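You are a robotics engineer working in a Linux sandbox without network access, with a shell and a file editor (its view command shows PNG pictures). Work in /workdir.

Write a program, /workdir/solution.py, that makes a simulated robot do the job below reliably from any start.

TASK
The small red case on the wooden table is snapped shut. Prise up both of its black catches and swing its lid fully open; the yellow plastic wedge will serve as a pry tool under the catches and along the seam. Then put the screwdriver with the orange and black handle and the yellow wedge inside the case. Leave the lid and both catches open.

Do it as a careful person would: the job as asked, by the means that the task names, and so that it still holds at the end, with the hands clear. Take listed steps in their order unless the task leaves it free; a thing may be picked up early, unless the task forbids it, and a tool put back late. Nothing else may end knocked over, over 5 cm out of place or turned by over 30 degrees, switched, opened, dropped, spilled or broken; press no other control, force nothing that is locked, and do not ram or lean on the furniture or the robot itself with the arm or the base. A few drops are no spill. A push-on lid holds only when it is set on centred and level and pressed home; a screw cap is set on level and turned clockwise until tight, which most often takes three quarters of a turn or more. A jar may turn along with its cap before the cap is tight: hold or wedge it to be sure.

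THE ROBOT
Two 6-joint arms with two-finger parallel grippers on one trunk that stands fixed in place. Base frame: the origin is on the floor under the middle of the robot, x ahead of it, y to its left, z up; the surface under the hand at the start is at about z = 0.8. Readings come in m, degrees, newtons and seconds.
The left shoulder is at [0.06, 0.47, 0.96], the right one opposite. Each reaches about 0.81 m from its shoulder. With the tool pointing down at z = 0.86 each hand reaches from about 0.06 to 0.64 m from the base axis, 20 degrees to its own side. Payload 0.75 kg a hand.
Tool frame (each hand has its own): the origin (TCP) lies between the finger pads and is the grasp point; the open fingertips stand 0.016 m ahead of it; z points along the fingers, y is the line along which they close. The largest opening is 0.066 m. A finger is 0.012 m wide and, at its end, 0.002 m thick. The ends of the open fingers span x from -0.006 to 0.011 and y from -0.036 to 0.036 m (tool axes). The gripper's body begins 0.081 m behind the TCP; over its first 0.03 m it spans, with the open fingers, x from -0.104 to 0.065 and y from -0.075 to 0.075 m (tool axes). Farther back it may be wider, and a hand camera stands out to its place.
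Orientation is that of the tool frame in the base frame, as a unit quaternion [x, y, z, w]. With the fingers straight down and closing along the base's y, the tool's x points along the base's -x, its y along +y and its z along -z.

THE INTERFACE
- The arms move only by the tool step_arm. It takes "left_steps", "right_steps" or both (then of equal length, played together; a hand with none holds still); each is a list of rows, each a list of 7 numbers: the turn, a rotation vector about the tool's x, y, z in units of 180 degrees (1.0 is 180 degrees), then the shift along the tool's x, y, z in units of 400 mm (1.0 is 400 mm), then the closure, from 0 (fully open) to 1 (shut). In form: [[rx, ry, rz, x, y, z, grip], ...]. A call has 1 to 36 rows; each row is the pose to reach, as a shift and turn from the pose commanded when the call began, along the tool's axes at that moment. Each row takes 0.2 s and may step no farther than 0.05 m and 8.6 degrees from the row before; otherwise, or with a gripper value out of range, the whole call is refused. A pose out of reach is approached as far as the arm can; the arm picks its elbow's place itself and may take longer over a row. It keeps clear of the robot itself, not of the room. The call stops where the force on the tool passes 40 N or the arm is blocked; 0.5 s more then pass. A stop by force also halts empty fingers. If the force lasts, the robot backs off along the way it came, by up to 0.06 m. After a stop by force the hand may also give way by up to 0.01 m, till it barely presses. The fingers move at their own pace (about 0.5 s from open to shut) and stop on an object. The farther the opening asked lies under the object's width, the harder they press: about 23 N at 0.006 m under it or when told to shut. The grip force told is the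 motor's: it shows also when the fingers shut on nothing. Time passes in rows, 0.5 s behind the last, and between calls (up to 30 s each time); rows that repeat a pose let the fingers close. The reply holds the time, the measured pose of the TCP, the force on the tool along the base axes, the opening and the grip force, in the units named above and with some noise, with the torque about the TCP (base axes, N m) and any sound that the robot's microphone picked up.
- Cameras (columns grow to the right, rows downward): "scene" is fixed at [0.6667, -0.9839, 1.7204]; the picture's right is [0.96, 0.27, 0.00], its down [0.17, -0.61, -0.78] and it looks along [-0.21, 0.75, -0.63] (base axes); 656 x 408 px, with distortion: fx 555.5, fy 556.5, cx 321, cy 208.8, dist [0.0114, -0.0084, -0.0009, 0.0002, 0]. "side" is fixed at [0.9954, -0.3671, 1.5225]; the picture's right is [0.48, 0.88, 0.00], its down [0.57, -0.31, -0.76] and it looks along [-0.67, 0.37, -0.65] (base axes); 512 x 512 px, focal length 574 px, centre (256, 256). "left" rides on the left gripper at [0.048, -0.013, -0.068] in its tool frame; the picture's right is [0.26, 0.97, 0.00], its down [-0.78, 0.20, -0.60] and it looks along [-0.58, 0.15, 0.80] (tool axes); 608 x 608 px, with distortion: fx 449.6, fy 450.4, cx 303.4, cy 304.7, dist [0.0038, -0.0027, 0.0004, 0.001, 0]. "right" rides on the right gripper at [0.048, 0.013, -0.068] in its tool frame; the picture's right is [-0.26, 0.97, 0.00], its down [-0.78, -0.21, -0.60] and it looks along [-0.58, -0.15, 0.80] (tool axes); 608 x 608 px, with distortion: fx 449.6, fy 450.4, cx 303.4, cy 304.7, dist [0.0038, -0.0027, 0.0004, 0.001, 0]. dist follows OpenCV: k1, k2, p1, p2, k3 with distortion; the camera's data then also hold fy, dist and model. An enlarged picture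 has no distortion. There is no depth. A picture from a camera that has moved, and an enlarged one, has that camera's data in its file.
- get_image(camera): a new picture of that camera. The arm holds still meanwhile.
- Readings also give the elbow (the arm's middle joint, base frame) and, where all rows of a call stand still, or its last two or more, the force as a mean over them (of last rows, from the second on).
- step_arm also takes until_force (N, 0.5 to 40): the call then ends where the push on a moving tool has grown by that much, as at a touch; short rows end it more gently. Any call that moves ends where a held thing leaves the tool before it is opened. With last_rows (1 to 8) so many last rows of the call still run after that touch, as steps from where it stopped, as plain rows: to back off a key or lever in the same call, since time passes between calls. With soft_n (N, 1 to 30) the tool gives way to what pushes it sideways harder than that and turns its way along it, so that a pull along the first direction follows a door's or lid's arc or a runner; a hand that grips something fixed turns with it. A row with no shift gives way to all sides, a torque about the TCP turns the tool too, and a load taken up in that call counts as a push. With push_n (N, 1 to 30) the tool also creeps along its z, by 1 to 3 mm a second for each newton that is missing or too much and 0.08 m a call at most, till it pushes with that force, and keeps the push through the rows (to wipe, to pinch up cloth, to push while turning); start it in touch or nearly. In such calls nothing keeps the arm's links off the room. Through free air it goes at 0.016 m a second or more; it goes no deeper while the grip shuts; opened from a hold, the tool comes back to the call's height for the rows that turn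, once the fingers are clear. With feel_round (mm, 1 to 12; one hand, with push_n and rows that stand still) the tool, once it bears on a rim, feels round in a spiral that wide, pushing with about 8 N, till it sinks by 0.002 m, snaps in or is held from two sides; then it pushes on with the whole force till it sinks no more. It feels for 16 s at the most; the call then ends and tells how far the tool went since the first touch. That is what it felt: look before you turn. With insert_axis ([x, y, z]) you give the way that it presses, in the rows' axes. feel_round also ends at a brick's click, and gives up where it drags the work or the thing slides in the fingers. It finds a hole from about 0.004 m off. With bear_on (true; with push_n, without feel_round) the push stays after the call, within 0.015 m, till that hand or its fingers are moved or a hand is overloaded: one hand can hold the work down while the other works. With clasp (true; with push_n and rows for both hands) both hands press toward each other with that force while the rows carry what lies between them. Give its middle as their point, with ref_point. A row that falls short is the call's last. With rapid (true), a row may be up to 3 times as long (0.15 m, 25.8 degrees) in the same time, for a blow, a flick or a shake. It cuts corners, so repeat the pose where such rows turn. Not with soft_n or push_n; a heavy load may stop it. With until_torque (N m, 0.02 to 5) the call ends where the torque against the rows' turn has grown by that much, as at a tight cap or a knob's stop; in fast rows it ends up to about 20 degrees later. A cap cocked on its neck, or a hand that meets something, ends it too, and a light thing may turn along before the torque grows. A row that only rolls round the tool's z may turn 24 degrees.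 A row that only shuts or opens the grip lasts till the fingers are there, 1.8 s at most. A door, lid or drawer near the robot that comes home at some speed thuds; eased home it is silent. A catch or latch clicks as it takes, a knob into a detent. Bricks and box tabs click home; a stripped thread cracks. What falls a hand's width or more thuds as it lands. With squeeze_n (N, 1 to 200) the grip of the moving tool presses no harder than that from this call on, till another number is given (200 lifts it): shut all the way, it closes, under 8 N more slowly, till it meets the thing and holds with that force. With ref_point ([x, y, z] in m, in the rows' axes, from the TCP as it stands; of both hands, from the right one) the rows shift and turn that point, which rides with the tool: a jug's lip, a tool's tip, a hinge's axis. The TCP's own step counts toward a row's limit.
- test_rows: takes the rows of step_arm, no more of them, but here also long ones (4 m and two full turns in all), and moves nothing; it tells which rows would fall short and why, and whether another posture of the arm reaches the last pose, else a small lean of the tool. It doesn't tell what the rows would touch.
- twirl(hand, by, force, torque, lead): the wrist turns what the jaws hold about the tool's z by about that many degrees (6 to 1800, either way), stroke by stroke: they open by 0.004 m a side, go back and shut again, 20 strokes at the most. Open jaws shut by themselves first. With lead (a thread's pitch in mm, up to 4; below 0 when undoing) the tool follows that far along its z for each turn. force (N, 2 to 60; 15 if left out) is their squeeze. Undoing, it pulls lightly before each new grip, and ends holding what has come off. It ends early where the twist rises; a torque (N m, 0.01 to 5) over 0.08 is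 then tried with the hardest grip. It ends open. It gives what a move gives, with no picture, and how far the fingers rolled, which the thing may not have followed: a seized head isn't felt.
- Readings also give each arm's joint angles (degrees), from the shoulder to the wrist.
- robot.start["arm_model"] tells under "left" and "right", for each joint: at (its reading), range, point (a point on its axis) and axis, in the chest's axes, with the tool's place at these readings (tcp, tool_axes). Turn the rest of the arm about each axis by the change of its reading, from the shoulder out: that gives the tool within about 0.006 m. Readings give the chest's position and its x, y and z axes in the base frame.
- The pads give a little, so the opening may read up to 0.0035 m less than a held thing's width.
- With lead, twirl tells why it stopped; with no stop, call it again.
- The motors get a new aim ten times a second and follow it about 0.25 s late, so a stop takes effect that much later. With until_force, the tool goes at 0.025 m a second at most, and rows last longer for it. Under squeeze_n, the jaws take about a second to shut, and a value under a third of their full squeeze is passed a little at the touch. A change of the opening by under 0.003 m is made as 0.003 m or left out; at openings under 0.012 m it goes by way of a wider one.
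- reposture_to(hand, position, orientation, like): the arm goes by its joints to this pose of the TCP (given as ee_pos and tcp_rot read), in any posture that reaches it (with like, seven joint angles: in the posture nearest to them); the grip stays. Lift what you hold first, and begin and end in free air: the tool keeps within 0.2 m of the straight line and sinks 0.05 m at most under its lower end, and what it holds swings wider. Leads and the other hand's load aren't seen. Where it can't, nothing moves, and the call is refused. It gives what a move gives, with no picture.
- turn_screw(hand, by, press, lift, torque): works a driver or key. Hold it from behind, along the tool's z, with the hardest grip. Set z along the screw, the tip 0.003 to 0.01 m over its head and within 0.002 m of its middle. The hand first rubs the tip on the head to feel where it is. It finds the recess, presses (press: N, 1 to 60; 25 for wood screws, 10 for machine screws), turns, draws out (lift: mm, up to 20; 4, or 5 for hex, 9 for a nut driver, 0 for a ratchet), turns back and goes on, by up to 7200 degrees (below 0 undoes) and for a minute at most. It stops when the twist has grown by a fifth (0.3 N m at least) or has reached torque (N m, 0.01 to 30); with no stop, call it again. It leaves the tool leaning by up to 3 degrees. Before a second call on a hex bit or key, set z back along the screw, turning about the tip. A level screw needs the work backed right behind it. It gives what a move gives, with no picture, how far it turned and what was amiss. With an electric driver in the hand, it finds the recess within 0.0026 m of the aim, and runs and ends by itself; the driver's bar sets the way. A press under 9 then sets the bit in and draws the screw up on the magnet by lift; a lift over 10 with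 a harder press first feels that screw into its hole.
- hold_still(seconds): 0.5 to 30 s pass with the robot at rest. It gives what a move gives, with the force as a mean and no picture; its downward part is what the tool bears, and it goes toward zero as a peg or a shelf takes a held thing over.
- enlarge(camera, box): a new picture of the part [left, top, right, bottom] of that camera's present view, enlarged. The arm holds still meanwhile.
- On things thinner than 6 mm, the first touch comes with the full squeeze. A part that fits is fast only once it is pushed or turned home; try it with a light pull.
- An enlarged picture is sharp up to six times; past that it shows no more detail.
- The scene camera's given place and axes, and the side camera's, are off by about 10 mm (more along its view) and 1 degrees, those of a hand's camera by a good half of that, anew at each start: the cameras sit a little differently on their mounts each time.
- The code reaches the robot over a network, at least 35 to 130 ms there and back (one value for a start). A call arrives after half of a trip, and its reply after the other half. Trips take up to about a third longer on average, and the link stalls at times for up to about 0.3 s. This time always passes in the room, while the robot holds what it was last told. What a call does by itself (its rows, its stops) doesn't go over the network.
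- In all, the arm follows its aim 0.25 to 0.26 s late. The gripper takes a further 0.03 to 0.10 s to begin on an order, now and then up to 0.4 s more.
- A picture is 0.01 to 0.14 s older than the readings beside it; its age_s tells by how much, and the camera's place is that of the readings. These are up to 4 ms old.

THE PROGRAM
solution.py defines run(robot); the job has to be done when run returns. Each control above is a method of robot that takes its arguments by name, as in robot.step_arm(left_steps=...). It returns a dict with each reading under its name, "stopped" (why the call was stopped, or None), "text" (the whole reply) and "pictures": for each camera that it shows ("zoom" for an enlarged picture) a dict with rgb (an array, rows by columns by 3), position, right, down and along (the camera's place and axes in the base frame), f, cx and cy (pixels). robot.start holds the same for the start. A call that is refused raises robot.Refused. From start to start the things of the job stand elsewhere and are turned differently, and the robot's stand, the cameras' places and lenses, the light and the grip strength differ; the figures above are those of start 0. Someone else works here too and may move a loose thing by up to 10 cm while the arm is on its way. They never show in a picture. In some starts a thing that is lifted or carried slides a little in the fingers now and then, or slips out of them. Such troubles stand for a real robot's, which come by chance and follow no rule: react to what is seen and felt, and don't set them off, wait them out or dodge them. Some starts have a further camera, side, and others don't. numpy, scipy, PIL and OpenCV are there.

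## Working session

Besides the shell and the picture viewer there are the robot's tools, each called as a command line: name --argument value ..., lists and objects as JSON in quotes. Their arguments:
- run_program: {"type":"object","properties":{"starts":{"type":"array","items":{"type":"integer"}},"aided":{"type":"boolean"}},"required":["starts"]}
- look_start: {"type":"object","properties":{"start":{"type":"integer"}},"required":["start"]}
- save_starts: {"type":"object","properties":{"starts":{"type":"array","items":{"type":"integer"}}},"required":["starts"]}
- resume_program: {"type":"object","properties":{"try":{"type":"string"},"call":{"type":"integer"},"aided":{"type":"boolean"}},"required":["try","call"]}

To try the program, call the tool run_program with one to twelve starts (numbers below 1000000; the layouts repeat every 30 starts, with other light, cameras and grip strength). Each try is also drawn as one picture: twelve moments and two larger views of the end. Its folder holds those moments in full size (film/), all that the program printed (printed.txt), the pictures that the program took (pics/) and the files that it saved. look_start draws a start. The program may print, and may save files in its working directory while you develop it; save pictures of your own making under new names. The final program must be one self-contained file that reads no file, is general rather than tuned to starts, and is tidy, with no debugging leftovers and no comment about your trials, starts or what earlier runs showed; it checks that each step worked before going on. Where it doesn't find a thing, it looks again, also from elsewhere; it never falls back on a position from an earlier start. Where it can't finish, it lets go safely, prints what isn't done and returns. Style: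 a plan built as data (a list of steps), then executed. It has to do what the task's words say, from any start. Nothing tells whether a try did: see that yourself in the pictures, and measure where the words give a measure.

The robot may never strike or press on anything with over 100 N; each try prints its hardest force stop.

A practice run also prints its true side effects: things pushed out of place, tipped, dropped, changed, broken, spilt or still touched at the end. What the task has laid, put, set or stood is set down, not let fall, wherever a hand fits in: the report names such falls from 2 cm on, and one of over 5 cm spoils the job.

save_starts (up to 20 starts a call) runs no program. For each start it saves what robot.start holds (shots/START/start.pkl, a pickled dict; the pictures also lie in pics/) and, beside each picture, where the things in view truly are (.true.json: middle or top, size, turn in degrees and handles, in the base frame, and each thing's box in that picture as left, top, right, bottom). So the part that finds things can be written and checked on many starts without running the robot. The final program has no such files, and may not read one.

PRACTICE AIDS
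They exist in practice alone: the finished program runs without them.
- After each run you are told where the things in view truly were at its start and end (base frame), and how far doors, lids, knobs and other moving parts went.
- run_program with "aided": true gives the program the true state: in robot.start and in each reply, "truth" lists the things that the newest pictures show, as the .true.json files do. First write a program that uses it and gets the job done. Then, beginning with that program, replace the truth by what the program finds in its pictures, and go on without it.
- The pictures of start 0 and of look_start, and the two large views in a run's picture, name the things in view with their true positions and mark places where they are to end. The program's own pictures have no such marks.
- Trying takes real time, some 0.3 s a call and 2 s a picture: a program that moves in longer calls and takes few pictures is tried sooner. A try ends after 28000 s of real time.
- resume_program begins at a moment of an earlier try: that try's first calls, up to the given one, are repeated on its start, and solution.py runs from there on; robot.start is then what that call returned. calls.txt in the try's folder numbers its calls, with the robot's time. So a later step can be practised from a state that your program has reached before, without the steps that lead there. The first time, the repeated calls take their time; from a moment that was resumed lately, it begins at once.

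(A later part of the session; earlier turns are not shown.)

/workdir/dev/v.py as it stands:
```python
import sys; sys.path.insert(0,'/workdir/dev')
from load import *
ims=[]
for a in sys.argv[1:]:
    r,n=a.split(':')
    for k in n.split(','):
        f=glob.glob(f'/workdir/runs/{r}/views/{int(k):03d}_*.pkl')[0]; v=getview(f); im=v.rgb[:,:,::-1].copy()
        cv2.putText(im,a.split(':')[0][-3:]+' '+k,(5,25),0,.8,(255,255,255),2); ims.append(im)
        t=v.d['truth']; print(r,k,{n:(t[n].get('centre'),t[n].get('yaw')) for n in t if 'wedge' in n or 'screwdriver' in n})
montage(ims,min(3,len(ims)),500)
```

run_program --starts '[210,211,212,214,215,217,218,221,223,226,227,229]' --aided true

```text
start 210: the program ran to its end; ended at 453 s after 218 calls; force stops 0; side effects: none; picture: runs/031_start210/film.png
truly, at the start (base frame, m): bit case left catch middle [0.413, 0.058, 0.852], turned to -0.0 degrees (shut 0.0, open 80.0); bit case right catch middle [0.413, -0.097, 0.852], turned to -0.0 degrees (shut 0.0, open 80.0); bit case lid middle [0.513, -0.02, 0.856], turned to -0.0 degrees (shut 0.0, open 105.0); cross screwdriver middle [0.535, 0.223, 0.815], turned 175.0 degrees; tile wedge middle [0.48, -0.31, 0.807], turned -7.0 degrees; bit case middle [0.513, -0.02, 0.821], turned -90.0 degrees
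truly, at the end (base frame, m): bit case left catch middle [0.385, 0.059, 0.828], turned to 80.0 degrees (shut 0.0, open 80.0); bit case right catch middle [0.386, -0.096, 0.828], turned to 80.0 degrees (shut 0.0, open 80.0); bit case lid middle [0.651, -0.017, 0.935], turned to 105.0 degrees (shut 0.0, open 105.0); cross screwdriver middle [0.576, -0.014, 0.82], turned -83.0 degrees; bit case inside top [0.515, -0.018, 0.805], turned -90.0 degrees; tile wedge middle [0.53, -0.089, 0.812], turned 50.0 degrees; hammer middle [0.373, -0.47, 0.816], turned -90.0 degrees; cotton rag middle [0.59, -0.449, 0.801], its own corners [[0.473, -0.334, 0.801], [0.471, -0.567, 0.801], [0.709, -0.565, 0.801], [0.707, -0.331, 0.801]], 99% lying open; tape measure middle [0.33, -0.73, 0.833], turned -90.0 degrees
truly, parts that move: bit case left catch turns from 0 (shut) to 80 (open) degrees: -0 at the start, -0 to 80 on the way, 80 at the end; bit case right catch turns from 0 (shut) to 80 (open) degrees: -0 at the start, -0 to 80 on the way, 80 at the end; bit case lid turns from 0 (shut) to 105 (open) degrees: -0 at the start, -0 to 105 on the way, 105 at the end
!! 158: Could not put the screwdriver inside: the screwdriver is not where it was

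start 211: the program ran to its end; ended at 486 s after 236 calls; force stops 0; side effects: none; picture: runs/031_start211/film.png
truly, at the start (base frame, m): bit case left catch middle [0.37, 0.074, 0.852], turned to -0.0 degrees (shut 0.0, open 80.0); bit case right catch middle [0.37, -0.081, 0.852], turned to -0.0 degrees (shut 0.0, open 80.0); bit case lid middle [0.47, -0.004, 0.856], turned to -0.0 degrees (shut 0.0, open 105.0); cross screwdriver middle [0.333, 0.174, 0.815], turned 86.0 degrees; tile wedge middle [0.38, -0.203, 0.807], turned -136.0 degrees; bit case middle [0.47, -0.004, 0.821], turned -90.0 degrees
truly, at the end (base frame, m): bit case left catch middle [0.347, 0.074, 0.828], turned to 80.0 degrees (shut 0.0, open 80.0); bit case right catch middle [0.349, -0.081, 0.828], turned to 80.0 degrees (shut 0.0, open 80.0); bit case lid middle [0.613, 0.0, 0.935], turned to 105.0 degrees (shut 0.0, open 105.0); cross screwdriver middle [0.546, 0.004, 0.82], turned -85.0 degrees; bit case inside top [0.478, -0.002, 0.805], turned -89.0 degrees; tile wedge middle [0.501, -0.082, 0.812], turned 30.0 degrees; hammer middle [0.33, -0.454, 0.816], turned -90.0 degrees; cotton rag middle [0.59, -0.499, 0.801], its own corners [[0.474, -0.384, 0.801], [0.471, -0.617, 0.801], [0.709, -0.615, 0.801], [0.708, -0.381, 0.801]], 99% lying open; tape measure middle [0.33, -0.78, 0.833], turned -90.0 degrees
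truly, parts that move: bit case left catch turns from 0 (shut) to 80 (open) degrees: -0 at the start, -0 to 80 on the way, 80 at the end; bit case right catch turns from 0 (shut) to 80 (open) degrees: -0 at the start, -0 to 80 on the way, 80 at the end; bit case lid turns from 0 (shut) to 105 (open) degrees: -0 at the start, -0 to 105 on the way, 105 at the end

start 212: the program ran to its end; ended at 675 s after 318 calls; force stops 0; side effects: none; picture: runs/031_start212/film.png
truly, at the start (base frame, m): bit case left catch middle [0.42, 0.124, 0.852], turned to -0.0 degrees (shut 0.0, open 80.0); bit case right catch middle [0.42, -0.031, 0.852], turned to -0.0 degrees (shut 0.0, open 80.0); bit case lid middle [0.52, 0.046, 0.856], turned to -0.0 degrees (shut 0.0, open 105.0); cross screwdriver middle [0.363, 0.267, 0.815], turned 173.0 degrees; tile wedge middle [0.576, -0.19, 0.807], turned 63.0 degrees; bit case middle [0.52, 0.046, 0.821], turned -90.0 degrees
truly, at the end (base frame, m): bit case left catch middle [0.396, 0.12, 0.828], turned to 80.0 degrees (shut 0.0, open 80.0); bit case right catch middle [0.401, -0.035, 0.828], turned to 80.0 degrees (shut 0.0, open 80.0); bit case lid middle [0.664, 0.051, 0.935], turned to 105.0 degrees (shut 0.0, open 105.0); cross screwdriver middle [0.593, 0.054, 0.82], turned -83.0 degrees; bit case inside top [0.528, 0.047, 0.805], turned -88.0 degrees; tile wedge middle [0.53, -0.026, 0.812], turned -117.0 degrees; hammer middle [0.38, -0.404, 0.816], turned -90.0 degrees; tape measure middle [0.38, -0.73, 0.833], turned -90.0 degrees; cotton rag middle [0.64, -0.449, 0.801], its own corners [[0.523, -0.334, 0.801], [0.521, -0.567, 0.801], [0.759, -0.565, 0.801], [0.757, -0.331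, 0.801]], 99% lying open
truly, parts that move: bit case left catch turns from 0 (shut) to 80 (open) degrees: -0 at the start, -0 to 80 on the way, 80 at the end; bit case right catch turns from 0 (shut) to 80 (open) degrees: -0 at the start, -0 to 80 on the way, 80 at the end; bit case lid turns from 0 (shut) to 105 (open) degrees: -0 at the start, -0 to 105 on the way, 105 at the end
!! 151: Could not prise up the left catch: the wedge has slid too far in the fingers

start 214: the program ran to its end; ended at 476 s after 220 calls; force stops 0; side effects: none; picture: runs/031_start214/film.png
truly, at the start (base frame, m): bit case left catch middle [0.37, -0.034, 0.852], turned to -0.0 degrees (shut 0.0, open 80.0); bit case right catch middle [0.37, -0.189, 0.852], turned to -0.0 degrees (shut 0.0, open 80.0); bit case lid middle [0.47, -0.112, 0.856], turned to -0.0 degrees (shut 0.0, open 105.0); cross screwdriver middle [0.283, 0.128, 0.815], turned -68.0 degrees; tile wedge middle [0.438, -0.432, 0.807], turned 96.0 degrees; bit case middle [0.47, -0.112, 0.821], turned -90.0 degrees
truly, at the end (base frame, m): bit case left catch middle [0.344, -0.03, 0.828], turned to 80.0 degrees (shut 0.0, open 80.0); bit case right catch middle [0.343, -0.185, 0.828], turned to 80.0 degrees (shut 0.0, open 80.0); bit case lid middle [0.609, -0.11, 0.935], turned to 105.0 degrees (shut 0.0, open 105.0); cross screwdriver middle [0.54, -0.104, 0.82], turned -83.0 degrees; bit case inside top [0.474, -0.109, 0.805], turned -90.0 degrees; tile wedge middle [0.507, -0.181, 0.812], turned 60.0 degrees; hammer middle [0.33, -0.562, 0.816], turned -90.0 degrees; cotton rag middle [0.59, -0.499, 0.801], its own corners [[0.473, -0.384, 0.801], [0.471, -0.617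, 0.801], [0.709, -0.615, 0.801], [0.707, -0.381, 0.801]], 99% lying open; tape measure middle [0.33, -0.78, 0.833], turned -90.0 degrees; driver bit middle [0.43, -0.161, 0.808], turned 163.0 degrees
truly, parts that move: bit case left catch turns from 0 (shut) to 80 (open) degrees: -0 at the start, -0 to 80 on the way, 80 at the end; bit case right catch turns from 0 (shut) to 80 (open) degrees: -0 at the start, -0 to 80 on the way, 80 at the end; bit case lid turns from 0 (shut) to 105 (open) degrees: -0 at the start, -0 to 105 on the way, 105 at the end

start 215: the program ran to its end; ended at 546 s after 261 calls; force stops 0; side effects: none; picture: runs/031_start215/film.png
truly, at the start (base frame, m): bit case left catch middle [0.37, 0.12, 0.852], turned to -0.0 degrees (shut 0.0, open 80.0); bit case right catch middle [0.37, -0.035, 0.852], turned to -0.0 degrees (shut 0.0, open 80.0); bit case lid middle [0.47, 0.042, 0.856], turned to -0.0 degrees (shut 0.0, open 105.0); cross screwdriver middle [0.509, 0.251, 0.815], turned 15.0 degrees; tile wedge middle [0.447, -0.154, 0.807], turned -125.0 degrees; bit case middle [0.47, 0.042, 0.821], turned -90.0 degrees
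truly, at the end (base frame, m): bit case left catch middle [0.345, 0.119, 0.828], turned to 80.0 degrees (shut 0.0, open 80.0); bit case right catch middle [0.347, -0.036, 0.828], turned to 80.0 degrees (shut 0.0, open 80.0); bit case lid middle [0.612, 0.046, 0.935], turned to 105.0 degrees (shut 0.0, open 105.0); cross screwdriver middle [0.542, 0.053, 0.82], turned -82.0 degrees; bit case inside top [0.476, 0.044, 0.805], turned -89.0 degrees; tile wedge middle [0.498, -0.028, 0.812], turned -139.0 degrees; hammer middle [0.33, -0.408, 0.816], turned -90.0 degrees; tape measure middle [0.33, -0.73, 0.833], turned -90.0 degrees; cotton rag middle [0.59, -0.449, 0.801], its own corners [[0.473, -0.334, 0.801], [0.471, -0.567, 0.801], [0.709, -0.565, 0.801], [0.707, -0.331, 0.801]], 99% lying open
truly, parts that move: bit case left catch turns from 0 (shut) to 80 (open) degrees: -0 at the start, -0 to 80 on the way, 80 at the end; bit case right catch turns from 0 (shut) to 80 (open) degrees: -0 at the start, -0 to 80 on the way, 80 at the end; bit case lid turns from 0 (shut) to 105 (open) degrees: -0 at the start, -0 to 105 on the way, 105 at the end
!! 180: Could not put the screwdriver inside: the screwdriver is not where it was

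start 217: the program ran to its end; ended at 854 s after 440 calls; force stops 0; side effects: bits case was pushed out of place; picture: runs/031_start217/film.png
truly, at the start (base frame, m): bit case left catch middle [0.328, 0.058, 0.852], turned to -0.0 degrees (shut 0.0, open 80.0); bit case right catch middle [0.328, -0.097, 0.852], turned to -0.0 degrees (shut 0.0, open 80.0); bit case lid middle [0.428, -0.02, 0.856], turned to -0.0 degrees (shut 0.0, open 105.0); cross screwdriver middle [0.298, 0.225, 0.815], turned -153.0 degrees; tile wedge middle [0.271, -0.165, 0.807], turned -37.0 degrees; bit case middle [0.428, -0.02, 0.821], turned -90.0 degrees
truly, at the end (base frame, m): bit case left catch middle [0.492, -0.089, 0.828], turned to 80.0 degrees (shut 0.0, open 80.0); bit case right catch middle [0.497, -0.244, 0.828], turned to 80.0 degrees (shut 0.0, open 80.0); bit case lid middle [0.76, -0.159, 0.935], turned to 105.0 degrees (shut 0.0, open 105.0); cross screwdriver middle [0.596, 0.077, 0.815], turned -7.0 degrees; bit case inside top [0.624, -0.163, 0.805], turned -88.0 degrees; tile wedge middle [0.27, -0.164, 0.807], turned -21.0 degrees; hammer middle [0.288, -0.47, 0.816], turned -90.0 degrees; cotton rag middle [0.59, -0.449, 0.801], its own corners [[0.473, -0.334, 0.801], [0.471, -0.567, 0.801], [0.709, -0.565, 0.801], [0.707, -0.331, 0.801]], 99% lying open; tape measure middle [0.33, -0.73, 0.833], turned -90.0 degrees; driver bit middle [0.582, -0.217, 0.808], turned 165.0 degrees
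truly, parts that move: bit case left catch turns from 0 (shut) to 80 (open) degrees: -0 at the start, -0 to 80 on the way, 80 at the end; bit case right catch turns from 0 (shut) to 80 (open) degrees: -0 at the start, -0 to 80 on the way, 80 at the end; bit case lid turns from 0 (shut) to 105 (open) degrees: -0 at the start, -0 to 105 on the way, 105 at the end
!! 195: Could not put the screwdriver inside: the case has moved
!! 195: Could not put the screwdriver inside: the left arm finds no free way
!! 195: Could not put the screwdriver inside: the left arm finds no free way
!! 245: Could not put the screwdriver inside: the screwdriver is not inside
!! 283: Could not put the screwdriver inside: the screwdriver is not inside
!! 321: Could not put the screwdriver inside: the screwdriver is not inside
!! 360: Could not put the screwdriver inside: the screwdriver is not inside
!! 398: Could not put the screwdriver inside: the screwdriver is not inside
!! 437: Could not put the screwdriver inside: the screwdriver is not inside
GAVE UP at put the screwdriver inside

start 218: the program ran to its end; ended at 502 s after 234 calls; force stops 0; side effects: none; picture: runs/031_start218/film.png
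truly, at the start (base frame, m): bit case left catch middle [0.37, 0.086, 0.852], turned to -0.0 degrees (shut 0.0, open 80.0); bit case right catch middle [0.37, -0.069, 0.852], turned to -0.0 degrees (shut 0.0, open 80.0); bit case lid middle [0.47, 0.008, 0.856], turned to -0.0 degrees (shut 0.0, open 105.0); cross screwdriver middle [0.544, 0.256, 0.815], turned -13.0 degrees; tile wedge middle [0.436, -0.245, 0.807], turned 44.0 degrees; bit case middle [0.47, 0.008, 0.821], turned -90.0 degrees
truly, at the end (base frame, m): bit case left catch middle [0.34, 0.085, 0.828], turned to 80.0 degrees (shut 0.0, open 80.0); bit case right catch middle [0.342, -0.07, 0.828], turned to 80.0 degrees (shut 0.0, open 80.0); bit case lid middle [0.607, 0.01, 0.935], turned to 105.0 degrees (shut 0.0, open 105.0); cross screwdriver middle [0.532, 0.016, 0.82], turned -80.0 degrees; bit case inside top [0.471, 0.009, 0.805], turned -89.0 degrees; tile wedge middle [0.483, -0.074, 0.812], turned 31.0 degrees; hammer middle [0.33, -0.442, 0.816], turned -90.0 degrees; tape measure middle [0.33, -0.73, 0.833], turned -90.0 degrees; cotton rag middle [0.59, -0.449, 0.801], its own corners [[0.473, -0.334, 0.801], [0.471, -0.567, 0.801], [0.709, -0.565, 0.801], [0.707, -0.331, 0.801]], 99% lying open
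truly, parts that move: bit case left catch turns from 0 (shut) to 80 (open) degrees: -0 at the start, -0 to 80 on the way, 80 at the end; bit case right catch turns from 0 (shut) to 80 (open) degrees: -0 at the start, -0 to 80 on the way, 80 at the end; bit case lid turns from 0 (shut) to 105 (open) degrees: -0 at the start, -0 to 105 on the way, 105 at the end

start 221: the program ran to its end; ended at 414 s after 205 calls; force stops 0; side effects: none; picture: runs/031_start221/film.png
truly, at the start (base frame, m): bit case left catch middle [0.42, 0.105, 0.852], turned to -0.0 degrees (shut 0.0, open 80.0); bit case right catch middle [0.42, -0.05, 0.852], turned to -0.0 degrees (shut 0.0, open 80.0); bit case lid middle [0.52, 0.027, 0.856], turned to -0.0 degrees (shut 0.0, open 105.0); cross screwdriver middle [0.47, 0.276, 0.815], turned 170.0 degrees; tile wedge middle [0.313, -0.158, 0.807], turned 125.0 degrees; bit case middle [0.52, 0.027, 0.821], turned -90.0 degrees
truly, at the end (base frame, m): bit case left catch middle [0.4, 0.1, 0.828], turned to 80.0 degrees (shut 0.0, open 80.0); bit case right catch middle [0.406, -0.055, 0.828], turned to 80.0 degrees (shut 0.0, open 80.0); bit case lid middle [0.668, 0.032, 0.935], turned to 105.0 degrees (shut 0.0, open 105.0); cross screwdriver middle [0.492, 0.037, 0.827], turned -109.0 degrees; bit case inside top [0.533, 0.027, 0.805], turned -88.0 degrees; tile wedge middle [0.535, -0.047, 0.812], turned -115.0 degrees; hammer middle [0.38, -0.423, 0.816], turned -90.0 degrees; tape measure middle [0.38, -0.73, 0.833], turned -90.0 degrees; cotton rag middle [0.64, -0.449, 0.801], its own corners [[0.523, -0.334, 0.801], [0.521, -0.567, 0.801], [0.759, -0.565, 0.801], [0.757, -0.331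, 0.801]], 99% lying open
truly, parts that move: bit case left catch turns from 0 (shut) to 80 (open) degrees: -0 at the start, -0 to 80 on the way, 80 at the end; bit case right catch turns from 0 (shut) to 80 (open) degrees: -0 at the start, -0 to 80 on the way, 80 at the end; bit case lid turns from 0 (shut) to 105 (open) degrees: -0 at the start, -0 to 105 on the way, 105 at the end

start 223: the program ran to its end; ended at 506 s after 239 calls; force stops 0; side effects: none; picture: runs/031_start223/film.png
truly, at the start (base frame, m): bit case left catch middle [0.411, 0.058, 0.852], turned to -0.0 degrees (shut 0.0, open 80.0); bit case right catch middle [0.411, -0.097, 0.852], turned to -0.0 degrees (shut 0.0, open 80.0); bit case lid middle [0.511, -0.02, 0.856], turned to -0.0 degrees (shut 0.0, open 105.0); cross screwdriver middle [0.436, 0.237, 0.815], turned -142.0 degrees; tile wedge middle [0.555, -0.199, 0.807], turned -9.0 degrees; bit case middle [0.511, -0.02, 0.821], turned -90.0 degrees
truly, at the end (base frame, m): bit case left catch middle [0.388, 0.057, 0.828], turned to 80.0 degrees (shut 0.0, open 80.0); bit case right catch middle [0.391, -0.098, 0.828], turned to 80.0 degrees (shut 0.0, open 80.0); bit case lid middle [0.655, -0.015, 0.935], turned to 105.0 degrees (shut 0.0, open 105.0); cross screwdriver middle [0.582, -0.012, 0.82], turned -83.0 degrees; bit case inside top [0.52, -0.018, 0.805], turned -89.0 degrees; tile wedge middle [0.517, -0.107, 0.812], turned 14.0 degrees; hammer middle [0.371, -0.47, 0.816], turned -90.0 degrees; cotton rag middle [0.59, -0.449, 0.801], its own corners [[0.473, -0.334, 0.801], [0.471, -0.567, 0.801], [0.709, -0.565, 0.801], [0.707, -0.331, 0.801]], 99% lying open; tape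 measure middle [0.33, -0.73, 0.833], turned -90.0 degrees
truly, parts that move: bit case left catch turns from 0 (shut) to 80 (open) degrees: -0 at the start, -0 to 80 on the way, 80 at the end; bit case right catch turns from 0 (shut) to 80 (open) degrees: -0 at the start, -0 to 80 on the way, 80 at the end; bit case lid turns from 0 (shut) to 105 (open) degrees: -0 at the start, -0 to 105 on the way, 105 at the end

start 226: the program ran to its end; ended at 466 s after 215 calls; force stops 1, the hardest at 40 N; side effects: none; picture: runs/031_start226/film.png
truly, at the start (base frame, m): bit case left catch middle [0.421, 0.058, 0.852], turned to -0.0 degrees (shut 0.0, open 80.0); bit case right catch middle [0.421, -0.097, 0.852], turned to -0.0 degrees (shut 0.0, open 80.0); bit case lid middle [0.521, -0.02, 0.856], turned to -0.0 degrees (shut 0.0, open 105.0); cross screwdriver middle [0.605, 0.217, 0.815], turned 162.0 degrees; tile wedge middle [0.524, -0.202, 0.807], turned 162.0 degrees; bit case middle [0.521, -0.02, 0.821], turned -90.0 degrees
truly, at the end (base frame, m): bit case left catch middle [0.392, 0.056, 0.828], turned to 80.0 degrees (shut 0.0, open 80.0); bit case right catch middle [0.392, -0.099, 0.828], turned to 80.0 degrees (shut 0.0, open 80.0); bit case lid middle [0.658, -0.023, 0.935], turned to 105.0 degrees (shut 0.0, open 105.0); cross screwdriver middle [0.484, -0.008, 0.826], turned 108.0 degrees; bit case inside top [0.522, -0.022, 0.805], turned -90.0 degrees; tile wedge middle [0.568, -0.091, 0.812], turned -50.0 degrees; hammer middle [0.381, -0.47, 0.816], turned -90.0 degrees; tape measure middle [0.33, -0.73, 0.833], turned -90.0 degrees; cotton rag middle [0.59, -0.449, 0.801], its own corners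 [[0.473, -0.334, 0.801], [0.471, -0.567, 0.801], [0.709, -0.565, 0.801], [0.707, -0.331, 0.801]], 99% lying open
truly, parts that move: bit case left catch turns from 0 (shut) to 80 (open) degrees: -0 at the start, -0 to 80 on the way, 80 at the end; bit case right catch turns from 0 (shut) to 80 (open) degrees: -0 at the start, -0 to 80 on the way, 80 at the end; bit case lid turns from 0 (shut) to 105 (open) degrees: -0 at the start, -0 to 105 on the way, 105 at the end
!! 170: Could not put the screwdriver inside: stopped in row 4 (left hand): the force on the tool

start 227: the program ran to its end; ended at 435 s after 212 calls; force stops 0; side effects: none; picture: runs/031_start227/film.png
truly, at the start (base frame, m): bit case left catch middle [0.37, 0.091, 0.852], turned to -0.0 degrees (shut 0.0, open 80.0); bit case right catch middle [0.37, -0.064, 0.852], turned to -0.0 degrees (shut 0.0, open 80.0); bit case lid middle [0.47, 0.013, 0.856], turned to -0.0 degrees (shut 0.0, open 105.0); cross screwdriver middle [0.358, 0.252, 0.815], turned 155.0 degrees; tile wedge middle [0.489, -0.187, 0.807], turned -114.0 degrees; bit case middle [0.47, 0.013, 0.821], turned -90.0 degrees
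truly, at the end (base frame, m): bit case left catch middle [0.344, 0.091, 0.828], turned to 80.0 degrees (shut 0.0, open 80.0); bit case right catch middle [0.344, -0.064, 0.828], turned to 80.0 degrees (shut 0.0, open 80.0); bit case lid middle [0.61, 0.014, 0.935], turned to 105.0 degrees (shut 0.0, open 105.0); cross screwdriver middle [0.408, 0.021, 0.82], turned -99.0 degrees; bit case inside top [0.474, 0.014, 0.805], turned -90.0 degrees; tile wedge middle [0.494, -0.068, 0.812], turned 30.0 degrees; hammer middle [0.33, -0.437, 0.816], turned -90.0 degrees; tape measure middle [0.33, -0.73, 0.833], turned -90.0 degrees; cotton rag middle [0.59, -0.449, 0.801], its own corners [[0.473, -0.334, 0.801], [0.471, -0.567, 0.801], [0.709, -0.565, 0.801], [0.707, -0.331, 0.801]], 99% lying open
truly, parts that move: bit case left catch turns from 0 (shut) to 80 (open) degrees: -0 at the start, -0 to 80 on the way, 80 at the end; bit case right catch turns from 0 (shut) to 80 (open) degrees: -0 at the start, -0 to 80 on the way, 80 at the end; bit case lid turns from 0 (shut) to 105 (open) degrees: -0 at the start, -0 to 105 on the way, 105 at the end

start 229: the program ran to its end; ended at 441 s after 211 calls; force stops 0; side effects: none; picture: runs/031_start229/film.png
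truly, at the start (base frame, m): bit case left catch middle [0.322, 0.008, 0.852], turned to -0.0 degrees (shut 0.0, open 80.0); bit case right catch middle [0.322, -0.147, 0.852], turned to -0.0 degrees (shut 0.0, open 80.0); bit case lid middle [0.422, -0.07, 0.856], turned to -0.0 degrees (shut 0.0, open 105.0); cross screwdriver middle [0.416, 0.209, 0.815], turned -166.0 degrees; tile wedge middle [0.254, -0.194, 0.807], turned -163.0 degrees; bit case middle [0.422, -0.07, 0.821], turned -90.0 degrees
truly, at the end (base frame, m): bit case left catch middle [0.294, 0.006, 0.828], turned to 80.0 degrees (shut 0.0, open 80.0); bit case right catch middle [0.296, -0.149, 0.828], turned to 80.0 degrees (shut 0.0, open 80.0); bit case lid middle [0.56, -0.068, 0.935], turned to 105.0 degrees (shut 0.0, open 105.0); cross screwdriver middle [0.481, -0.065, 0.82], turned -87.0 degrees; bit case inside top [0.425, -0.07, 0.805], turned -89.0 degrees; tile wedge middle [0.441, -0.137, 0.812], turned 60.0 degrees; hammer middle [0.282, -0.52, 0.816], turned -90.0 degrees; cotton rag middle [0.59, -0.499, 0.801], its own corners [[0.474, -0.384, 0.801], [0.471, -0.617, 0.801], [0.709, -0.615, 0.801], [0.708, -0.381, 0.801]], 99% lying open; tape measure middle [0.33, -0.78, 0.833], turned -90.0 degrees; driver bit middle [0.382, -0.123, 0.808], turned 164.0 degrees
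truly, parts that move: bit case left catch turns from 0 (shut) to 80 (open) degrees: -0 at the start, -0 to 80 on the way, 80 at the end; bit case right catch turns from 0 (shut) to 80 (open) degrees: -0 at the start, -0 to 80 on the way, 80 at the end; bit case lid turns from 0 (shut) to 105 (open) degrees: -0 at the start, -0 to 105 on the way, 105 at the end
```

```bash
cd /workdir && awk '/== step 8/{f=1} f' runs/031_start217/out.txt | head -90 | cut -c1-215
```

```text
== step 8 put the screwdriver inside at call 176, t 342 real 679s
  [177] t351 l n10 to [0.385 0.001 0.995] err [ 0.7 -0.9  1.1] dq [-0.1  0.  -0.3  0.2 -0.1 -0. ] F [-5. 13. -1.] op66.1 L80.0 R80.0 lid105.0 case[0.431, -0.018] -90.0 
  [179] t354 l n5 to [0.384 0.024 0.991] err [-0.8 -1.1 -2.5] dq [ 0.2  0.4 -0.1 -0.3  0.2  0.5] F [  9. -18.  -0.] op66.1 L80.0 R80.0 lid105.0 case[0.431, -0.018] -90.0 
    fit#96 sight_case left@180 found 147 share 0.75 x [ 0.005 -0.002  0.002  0.002  0.001 -0.   ]
    learn innov [ 1.6  0.1 -0.3] [ 0.3 -0.1  0.1] chi 2 case [ 0.42  -0.018  0.211]
    fit#97 sight_case left@180 found 146 share 0.83 x [ 0.003 -0.006 -0.006  0.002  0.001 -0.001]
    learn innov [ 0.5 -0.  -0.7] [ 0.2 -0.3 -0.3] chi 5 case [ 0.42  -0.018  0.309]
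  [181] t358 l n9 to [0.379 0.305 0.975] err [ 0.3 -0.   0.8] dq [-0.  -0.1 -0.  -0.  -0.   0. ] F [14. -8. -0.] op66.1 L80.0 R80.0 lid105.0 case[0.431, -0.018] -90.0 
    search ['left'] 3 0.62 [  0.334   0.247 204.   ]
    fit#98 fit left@182 found 92 share 0.70 x [-0.    -0.001  0.106]
    fit#99 fit left@182 found 93 share 0.71 x [0.002 0.003 3.391]
    fit#100 fit left@182 found 24 share 0.21 x [0.003 0.003 5.176]
  [183] t360 l n3 to [0.336 0.251 0.91 ] err [-0.3  1.  -0.8] dq [ 0.1  0.2 -0.2 -0.4  0.5  0.2] F [1. 1. 7.] op47.9 L80.0 R80.0 lid105.0 case[0.431, -0.018] -90.0 
  [184] t362 l n4 to [0.336 0.251 0.865] err [-0.6 -0.7 -0.4] dq [ 0.1  0.1  0.   0.2 -0.1 -0. ] F [ 1. -2.  7.] op47.9 L80.0 R80.0 lid105.0 case[0.431, -0.018] -90.0 
    fit#101 fit left@185 found 75 share 0.71 x [ 0.     0.002 -0.007]
  [186] t364 l n3 to [0.336 0.253 0.836] err [-0.3 -0.3  0.3] dq [-0.1  0.  -0.1  0.4  0.2 -0.6] F [ 1. -2.  7.] op47.9 L80.0 R80.0 lid105.0 case[0.431, -0.018] -90.0 
    fit#102 fit left@187 found 78 share 0.66 x [ 0.     0.    -0.225]
  [188] t367 l n4 to [0.336 0.253 0.818] err [ 0.8 -0.7  3. ] dq [-0.1 -0.4 -0.1  0.4  0.3 -0.6] F [ 1.  0. 22.] op48.6 L80.0 R80.0 lid105.0 case[0.431, -0.018] -90.0 
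  [190] t370 l n4 to [0.336 0.253 0.85 ] err [-0.5  0.3 -0.4] dq [ 0.  -0.   0.1 -0.1 -0.  -0.6] F [  0.   0. -12.] op31.8 L80.0 R80.0 lid105.0 case[0.431, -0.018] -90.0 
    fit#103 check_hold left@191 found 48 share 0.75 x [0.001 0.    0.    1.896 0.757]
  [192] t373 l n4 to [0.336 0.253 0.91 ] err [-1.2 -0.4 -0.8] dq [ 0.2 -0.1  0.2  0.  -0.2 -0.7] F [  1.  -0. -11.] op33.3 L80.0 R80.0 lid105.0 case[0.431, -0.018] -90.0 
  [193] t377 l n15 to [0.468 0.044 0.896] err [-5.2 -0.2 -3.2] dq [ 0.4 -0.2  0.8  0.1  0.  -1.3] F [-17.  22.  -2.] op33.3 L80.0 R80.0 lid105.0 case[0.624, -0.163] -88.0 
    fit#104 sight_case scene@194 found 0 share 0.00 x [-0. -0.  0. -0.  0. -0.]
    fit#105 sight_case scene@194 found 113 share 0.74 x [-0.158 -0.068 -0.018 -0.003 -0.015 -0.064]
    learn innov [ -82.4  177.2 -101.3] [-9.  -3.9 -1. ] chi 5198 case [ 0.624 -0.172  0.736]
    fit#106 sight_case side@195 found 188 share 0.91 x [-0.002 -0.003 -0.009  0.014  0.002 -0.004]
    learn innov [10.   6.6 -4.6] [-0.1 -0.2 -0.5] chi 9 case [ 0.619 -0.166  1.273]
!! call 195: Could not put the screwdriver inside: the case has moved ['attempt:1565', 'put_inside:1522', 'lay:1186', 'check_case:816']
!! call 195: Could not put the screwdriver inside: the left arm finds no free way ['attempt:1564', 'back_off:1548', 'park:913', 'travel:904']
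!! call 195: Could not put the screwdriver inside: the left arm finds no free way ['attempt:1564', 'back_off:1548', 'park:913', 'travel:904']
  [197] t391 r n27 to [ 0.268 -0.166  0.886] err [1.7 2.7 0.9] dq [-0.   0.1 -0.3  0.2 -0.4 -0. ] F [-4. -6.  1.] op20.6 L80.0 R80.0 lid105.0 case[0.624, -0.163] -88.0 
  [198] t393 r n5 to [ 0.268 -0.166  0.831] err [-0.4  0.2 -0.2] dq [ 0.2 -0.3  0.5 -0.2 -0.8  0.2] F [2. 2. 7.] op20.6 L80.0 R80.0 lid105.0 case[0.624, -0.163] -88.0 
  [199] t395 r n4 to [ 0.268 -0.166  0.814] err [0.4 0.6 2.1] dq [ 0.1 -0.3 -0.1 -0.2  0.2  0.2] F [ 1.  2. 11.] op20.6 L80.0 R80.0 lid105.0 case[0.624, -0.163] -88.0 
  [201] t398 r n4 to [ 0.268 -0.164  0.841] err [0.4 0.4 0.7] dq [ 0.  -0.  -0.1 -0.1  0.1 -0. ] F [  0.  -0. -10.] op33.9 L80.0 R80.0 lid105.0 case[0.624, -0.163] -88.0 
  [202] t400 r n4 to [ 0.268 -0.164  0.902] err [0.2 0.5 0.4] dq [-0.   0.1 -0.3  0.1  0.2 -0.4] F [ -0.  -0. -10.] op33.9 L80.0 R80.0 lid105.0 case[0.624, -0.163] -88.0 
  [203] t404 r n14 to [ 0.36 -0.47  1.09] err [-1.2  0.7  0.6] dq [ 0.3 -0.2  0.1 -0.3  0.1  0.3] F [ 1.  1. -9.] op33.9 L80.0 R80.0 lid105.0 case[0.624, -0.163] -88.0 
  [204] t410 l n19 to [0.337 0.253 0.891] err [ 1.  -1.2  0.2] dq [-0.1 -0.1  0.2  0.4 -0.7 -0.4] F [ 1. -1.  8.] op33.3 L80.0 R80.0 lid105.0 case[0.624, -0.163] -88.0 
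  [205] t412 l n5 to [0.337 0.253 0.836] err [ 0.2 -0.4 -1.1] dq [ 0.1 -0.   0.4  0.  -0.9  0.5] F [ 2. -0.  7.] op32.9 L80.0 R80.0 lid105.0 case[0.624, -0.163] -88.0 
  [206] t414 l n4 to [0.337 0.253 0.819] err [ 0.3 -0.7  3.7] dq [-0.1 -0.5 -0.1  0.2  0.5 -0.2] F [-3.  3. 15.] op32.9 L80.0 R80.0 lid105.0 case[0.624, -0.163] -88.0 
  [208] t417 l n4 to [0.337 0.252 0.846] err [-0.7 -0.3  1. ] dq [ 0.  -0.2  0.1  0.2  0.1 -0.2] F [ -0.  -0. -10.] op44.1 L80.0 R80.0 lid105.0 case[0.624, -0.163] -88.0 
  [209] t419 l n4 to [0.337 0.252 0.907] err [-0.5 -0.8  0.4] dq [ 0.  -0.1  0.   0.3  0.  -0.7] F [  1.  -1. -10.] op44.1 L80.0 R80.0 lid105.0 case[0.624, -0.163] -88.0 
  [210] t422 l n9 to [0.36 0.47 1.09] err [-0.7 -0.1  0.7] dq [-0.  -0.2  0.   0.1  0.1  0. ] F [ 2. -1. -8.] op44.1 L80.0 R80.0 lid105.0 case[0.624, -0.163] -88.0 
  [211] t428 l n18 to [ 0.459 -0.066  0.964] err [ 0.1 -0.2  4.1] dq [-0.   0.1 -1.   0.3  0.5 -0.3] F [-8. 17.  1.] op44.1 L80.0 R80.0 lid105.0 case[0.624, -0.163] -88.0 
  [213] t430 l n6 to [ 0.517 -0.045  0.969] err [ 0.5 -0.3 -7.2] dq [-0.   0.8 -0.4  0.3  0.4 -0.4] F [ 16. -24.  -3.] op44.1 L80.0 R80.0 lid105.0 case[0.624, -0.163] -88.0 
    fit#107 sight_case left@214 found 146 share 0.66 x [ 0.009 -0.004 -0.002 -0.003  0.007 -0.003]
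    fit#108 sight_case left@214 found 146 share 0.69 x [ 0.027 -0.006 -0.002 -0.003  0.011 -0.   ]
    learn innov [-4.   4.1 -3.3] [ 0.5 -0.3 -0.1] chi 11 case [ 0.614 -0.163  1.509]
    fit#109 sight_case left@214 found 105 share 0.69 x [ 0.004 -0.006 -0.003  0.001  0.001 -0.003]
    fit#110 sight_case left@214 found 105 share 0.66 x [ 0.005 -0.009 -0.004  0.002  0.001 -0.003]
    learn innov [-0.6 -0.1 -2.6] [ 0.2 -0.4 -0.2] chi 8 case [ 0.613 -0.162  1.726]
  [215] t435 l n11 to [0.38  0.305 0.975] err [-0.4 -0.3 -0.4] dq [ 0.1 -0.1  0.2  0.  -0.2  0.1] F [14. -8. -0.] op44.1 L80.0 R80.0 lid105.0 case[0.624, -0.163] -88.0 
    search ['left'] 3 0.63 [  0.331   0.247 204.   ]
    fit#111 fit left@216 found 98 share 0.74 x [-0.001 -0.002 -0.14 ]
    fit#112 fit left@216 found 98 share 0.74 x [0.004 0.002 3.202]
    fit#113 fit left@216 found 26 share 0.23 x [0.005 0.002 5.107]
  [217] t446 l n9 to [0.455 0.073 1.048] err [-0.2  0.8 -0.3] dq [-0.1 -0.1  0.1  0.2  0.1 -0.4] F [-14.  19.  -9.] op44.1 L80.0 R80.0 lid105.0 case[0.624, -0.163] -88.0 
  [219] t448 l n2 to [0.518 0.094 1.037] err [-1.8  0.3 -4.1] dq [ 0.2  0.2  0.3 -0.1  0.3  0.3] F [-14.  15.  -5.] op44.1 L80.0 R80.0 lid105.0 case[0.624, -0.163] -88.0 
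  [221] t451 l n9 to [0.378 0.303 0.975] err [ 1.4 -0.8  0.6] dq [-0.  -0.1  0.1  0.1 -0.6 -0.3] F [13. -7.  0.] op44.1 L80.0 R80.0 lid105.0 case[0.624, -0.163] -88.0 
    search ['left'] 3 0.63 [  0.333   0.248 204.   ]
    fit#114 fit left@222 found 96 share 0.73 x [ 0.     0.    -0.021]
    fit#115 fit left@222 found 96 share 0.73 x [0.003 0.001 3.182]
    fit#116 fit left@222 found 27 share 0.24 x [0.004 0.001 5.362]
  [223] t454 l n3 to [0.336 0.249 0.91 ] err [ 0.2  0.6 -1.8] dq [-0.1  0.   0.4  0.1 -0.6 -0.2] F [1. 0. 6.] op47.9 L80.0 R80.0 lid105.0 case[0.624, -0.163] -88.0 
  [224] t456 l n4 to [0.336 0.249 0.865] err [0.6 0.4 0. ] dq [-0.1 -0.1  0.2 -0.  -0.3 -0.2] F [ 2. -1.  6.] op47.9 L80.0 R80.0 lid105.0 case[0.624, -0.163] -88.0 
    fit#117 fit left@225 found 72 share 0.59 x [0.    0.001 0.127]
  [226] t458 l n3 to [0.336 0.25  0.836] err [ 0.1 -0.4  0.4] dq [ 0.1 -0.  -0.1 -0.1  0.1  0.2] F [ 1. -1.  7.] op47.9 L80.0 R80.0 lid105.0 case[0.624, -0.163] -88.0 
    fit#118 fit left@227 found 78 share 0.64 x [ 0.     0.001 -0.084]
  [228] t460 l n4 to [0.336 0.25  0.818] err [-1.1  0.8 -1.1] dq [ 0.   0.   0.2 -0.  -0.1  0.2] F [ 0. -1.  6.] op47.9 L80.0 R80.0 lid105.0 case[0.624, -0.163] -88.0 
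  [230] t463 l n5 to [0.336 0.25  0.85 ] err [-0.2  0.3 -0.5] dq [-0.   0.2 -0.1 -0.   0.3  0.1] F [ -0.  -0. -11.] op30.4 L80.0 R80.0 lid105.0 case[0.624, -0.163] -88.0 
    fit#119 check_hold left@231 found 40 share 0.66 x [ 0.001  0.001  0.002  1.784 -0.166]
  [232] t466 l n4 to [0.336 0.25  0.91 ] err [-0.2 -0.1 -1.2] dq [ 0.   0.2 -0.1  0.   0.   0.2] F [  1.  -1. -11.] op30.4 L80.0 R80.0 lid105.0 case[0.624, -0.163] -88.0 
  [233] t472 l n22 to [0.491 0.062 0.89 ] err [ 0.2  1.1 -0.9] dq [-0.1  0.1 -0.1 -0.   0.3  0.1] F [-20.  17.  -2.] op30.4 L80.0 R80.0 lid105.0 case[0.624, -0.163] -88.0 
    fit#120 sight_case scene@234 found 218 share 0.96 x [ 0.004  0.    -0.     0.001  0.001  0.002]
    learn innov [ 1.4 -3.9  2.9] [ 0.3  0.  -0. ] chi 3 case [ 0.613 -0.162  1.719]
    fit#121 sight_case side@235 found 102 share 0.89 x [-0.001  0.001  0.002 -0.002  0.001 -0.001]
    learn innov [-0.3  0.9 -0.9] [-0.   0.1  0.1] chi 0 case [ 0.613 -0.162  1.708]
    fit#122 check_hold left@236 found 43 share 0.88 x [ 0.002  0.001  0.001 -0.486  0.069]
  [237] t475 l n5 to [0.491 0.063 0.835] err [0.7 0.2 1. ] dq [-0.  -0.1  0.1 -0.1 -0.1  0.4] F [ 3. -2.  5.] op30.4 L80.0 R80.0 lid105.0 case[0.624, -0.163] -88.0 
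  [238] t477 l n4 to [0.491 0.063 0.818] err [ 0.9 -0.1  3.2] dq [-0.  -0.2 -0.2 -0.1  0.3  0.3] F [-4.  5.  9.] op30.4 L80.0 R80.0 lid105.0 case[0.624, -0.163] -88.0 
  [240] t480 l n4 to [0.491 0.058 0.848] err [-0.1  0.9 -5. ] dq [ 0.1  0.6 -0.3 -0.4  0.2  0.1] F [ 0.  0. -9.] op43.7 L80.0 R80.0 lid105.0 case[0.624, -0.163] -88.0 
  [241] t482 l n4 to [0.491 0.059 0.903] err [ 0.2  0.7 -5.4] dq [ 0.1  0.4  0.1 -0.4 -0.2  0.1] F [ 0. -0. -9.] op43.7 L80.0 R80.0 lid105.0 case[0.624, -0.163] -88.0 
  [242] t488 l n25 to [0.514 0.138 0.975] err [-0.8  0.4 -3. ] dq [ 0.   0.4 -0.2 -0.   0.5  0.2] F [ 15. -12.   0.] op43.7 L80.0 R80.0 lid105.0 case[0.624, -0.163] -88.0 
    search ['left'] 3 0.73 [0.491 0.055 0.   ]
    fit#123 fit left@243 found 85 share 0.75 x [ 0.001 -0.003  1.039]
    fit#124 fit left@243 found 85 share 0.75 x [ 0.004 -0.     3.782]
    fit#125 fit left@243 found 33 share 0.26 x [ 0.003  0.    11.167]
  [244] t493 l n1 to [0.514 0.136 0.975] err [ 1.3 -0.6  2.2] dq [ 0.   0.  -0.4 -0.1  0.   0.1] F [ 5. -3. -4.] op43.7 L80.0 R80.0 lid105.0 case[0.624, -0.163] -88.0 
    search ['left'] 3 0.74 [0.492 0.055 0.   ]
    fit#126 fit left@245 found 84 share 0.69 x [-0.    -0.    -0.099]
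    fit#127 fit left@245 found 82 share 0.68 x [ 0.003 -0.     3.681]
```

View /workdir/runs/031_start217/film.png

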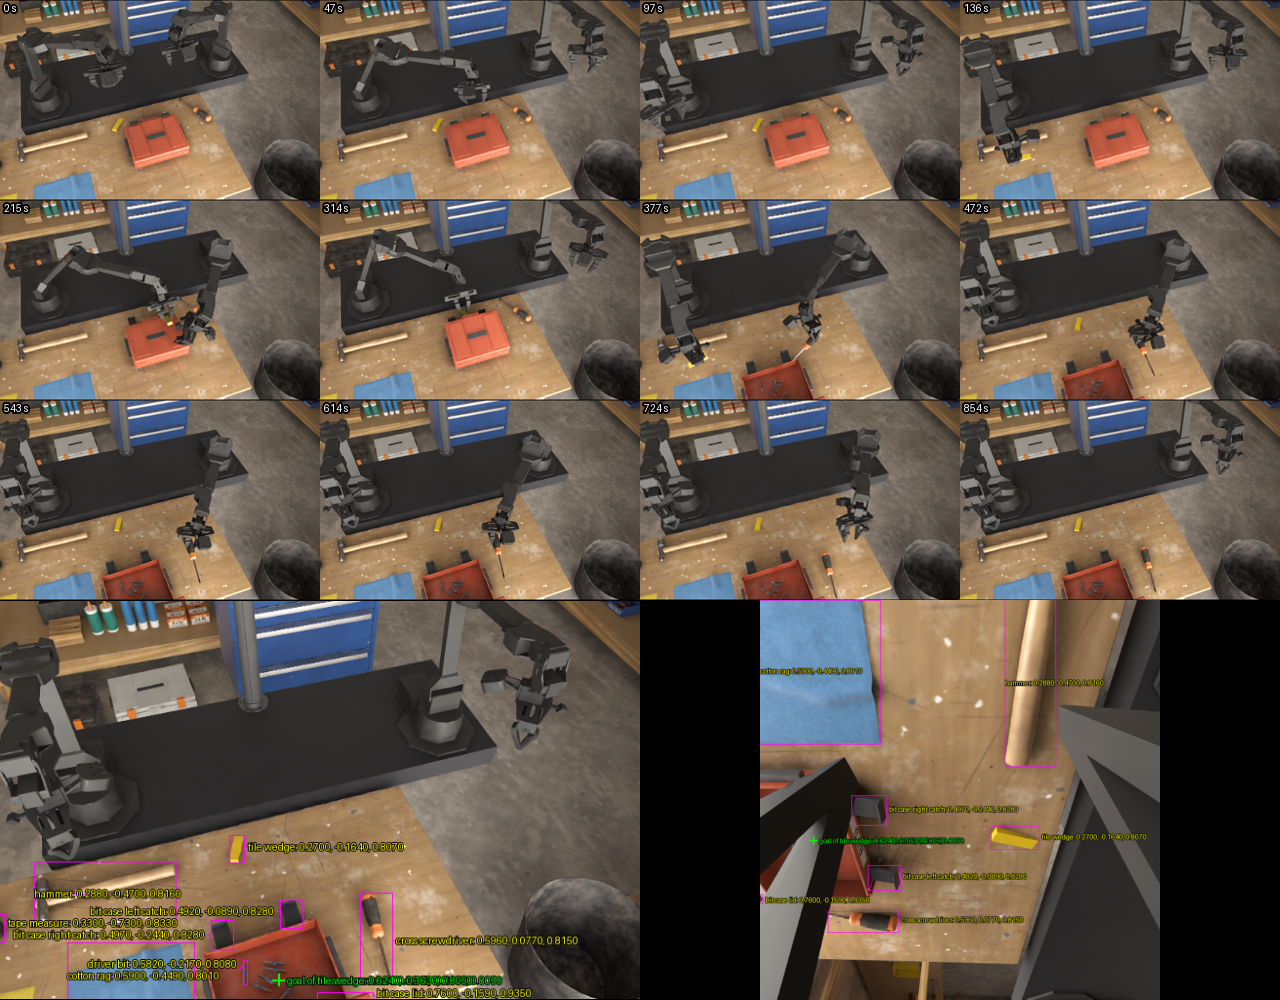

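```bash
cd /workdir && python dev/v.py 031_start217:187,191,194,195 && grep -A32 -E "^--- 193 " runs/031_start217/texts.txt | cut -c1-200; ls runs/031_start217/film
```

```text
031_start217 187 {'cross screwdriver': ([0.298, 0.225, 0.815], -153.0), 'tile wedge': ([0.428, -0.445, 0.885], 105.0)}
031_start217 191 {'cross screwdriver': ([0.297, 0.225, 0.845], -153.0), 'tile wedge': ([0.428, -0.445, 0.884], 105.0)}
031_start217 194 {'cross screwdriver': ([0.494, -0.006, 0.86], -70.0), 'tile wedge': ([0.428, -0.445, 0.884], 105.0)}
031_start217 195 {'cross screwdriver': ([0.494, -0.006, 0.86], -70.0), 'tile wedge': ([0.428, -0.445, 0.884], 105.0)}
--- 193 step_arm {'left_steps': ([-0.0619, 0.1036, -0.3761, 0.0371, 0.5776, 0.2156, 1.0], 19)}
time: 377.4
left_ee_pos: [0.4676, 0.0324, 0.8932]
left_tcp_rot: [0.656, 0.721, 0.146, 0.169]
left_wrist_force: [-16.7, 21.1, -1.5]
left_mean force: [-16.7, 22.06, -2.29]
left_moment: [-0.1, 0.26, -0.43]
left_opening: 0.0333
left_gripper_force: 32.7
left_joint angles: [53.7, 42.9, 0.0, 59.8, -22.9, 62.6, -23.0]
left_elbow: [0.2069, 0.2699, 1.139]
right_ee_pos: [0.4268, -0.437, 0.8934]
right_tcp_rot: [0.593, 0.805, 0.003, 0.014]
right_wrist_force: [-2.0, -0.1, 1.3]
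right_mean force: [-1.37, -0.17, 1.04]
right_moment: [-0.01, 0.03, 0.01]
right_opening: 0.0206
right_gripper_force: 32.8
right_joint angles: [5.6, 9.0, 0.0, 111.9, -0.9, 57.7, 78.6]
right_elbow: [0.1649, -0.46, 1.2471]
left joints allow a turn about the tool's z of: [150.0, -190.0]
--- 196 step_arm {'right_steps': ([-0.0181, -0.0, -0.8658, 0.544, -0.0253, 0.0029, 1.0], 36)}
time: 386.0
left_ee_pos: [0.4676, 0.0309, 0.8933]
left_tcp_rot: [0.656, 0.721, 0.146, 0.171]
left_wrist_force: [-9.9, 11.3, 0.4]
left_moment: [0.06, 0.28, -0.34]
left_opening: 0.0333
left_gripper_force: 32.6
left_joint angles: [53.8, 43.1, 0.0, 59.5, -22.9, 62.7, -22.9]
left_elbow: [0.2071, 0.2701, 1.1379]
right_ee_pos: [0.3535, -0.2353, 0.8878]
right_tcp_rot: [-0.662, 0.749, 0.001, 0.016]
00_0s.png
01_47s.png
02_97s.png
03_136s.png
04_215s.png
05_314s.png
06_377s.png
07_472s.png
08_543s.png
09_614s.png
10_724s.png
11_854s.png
```

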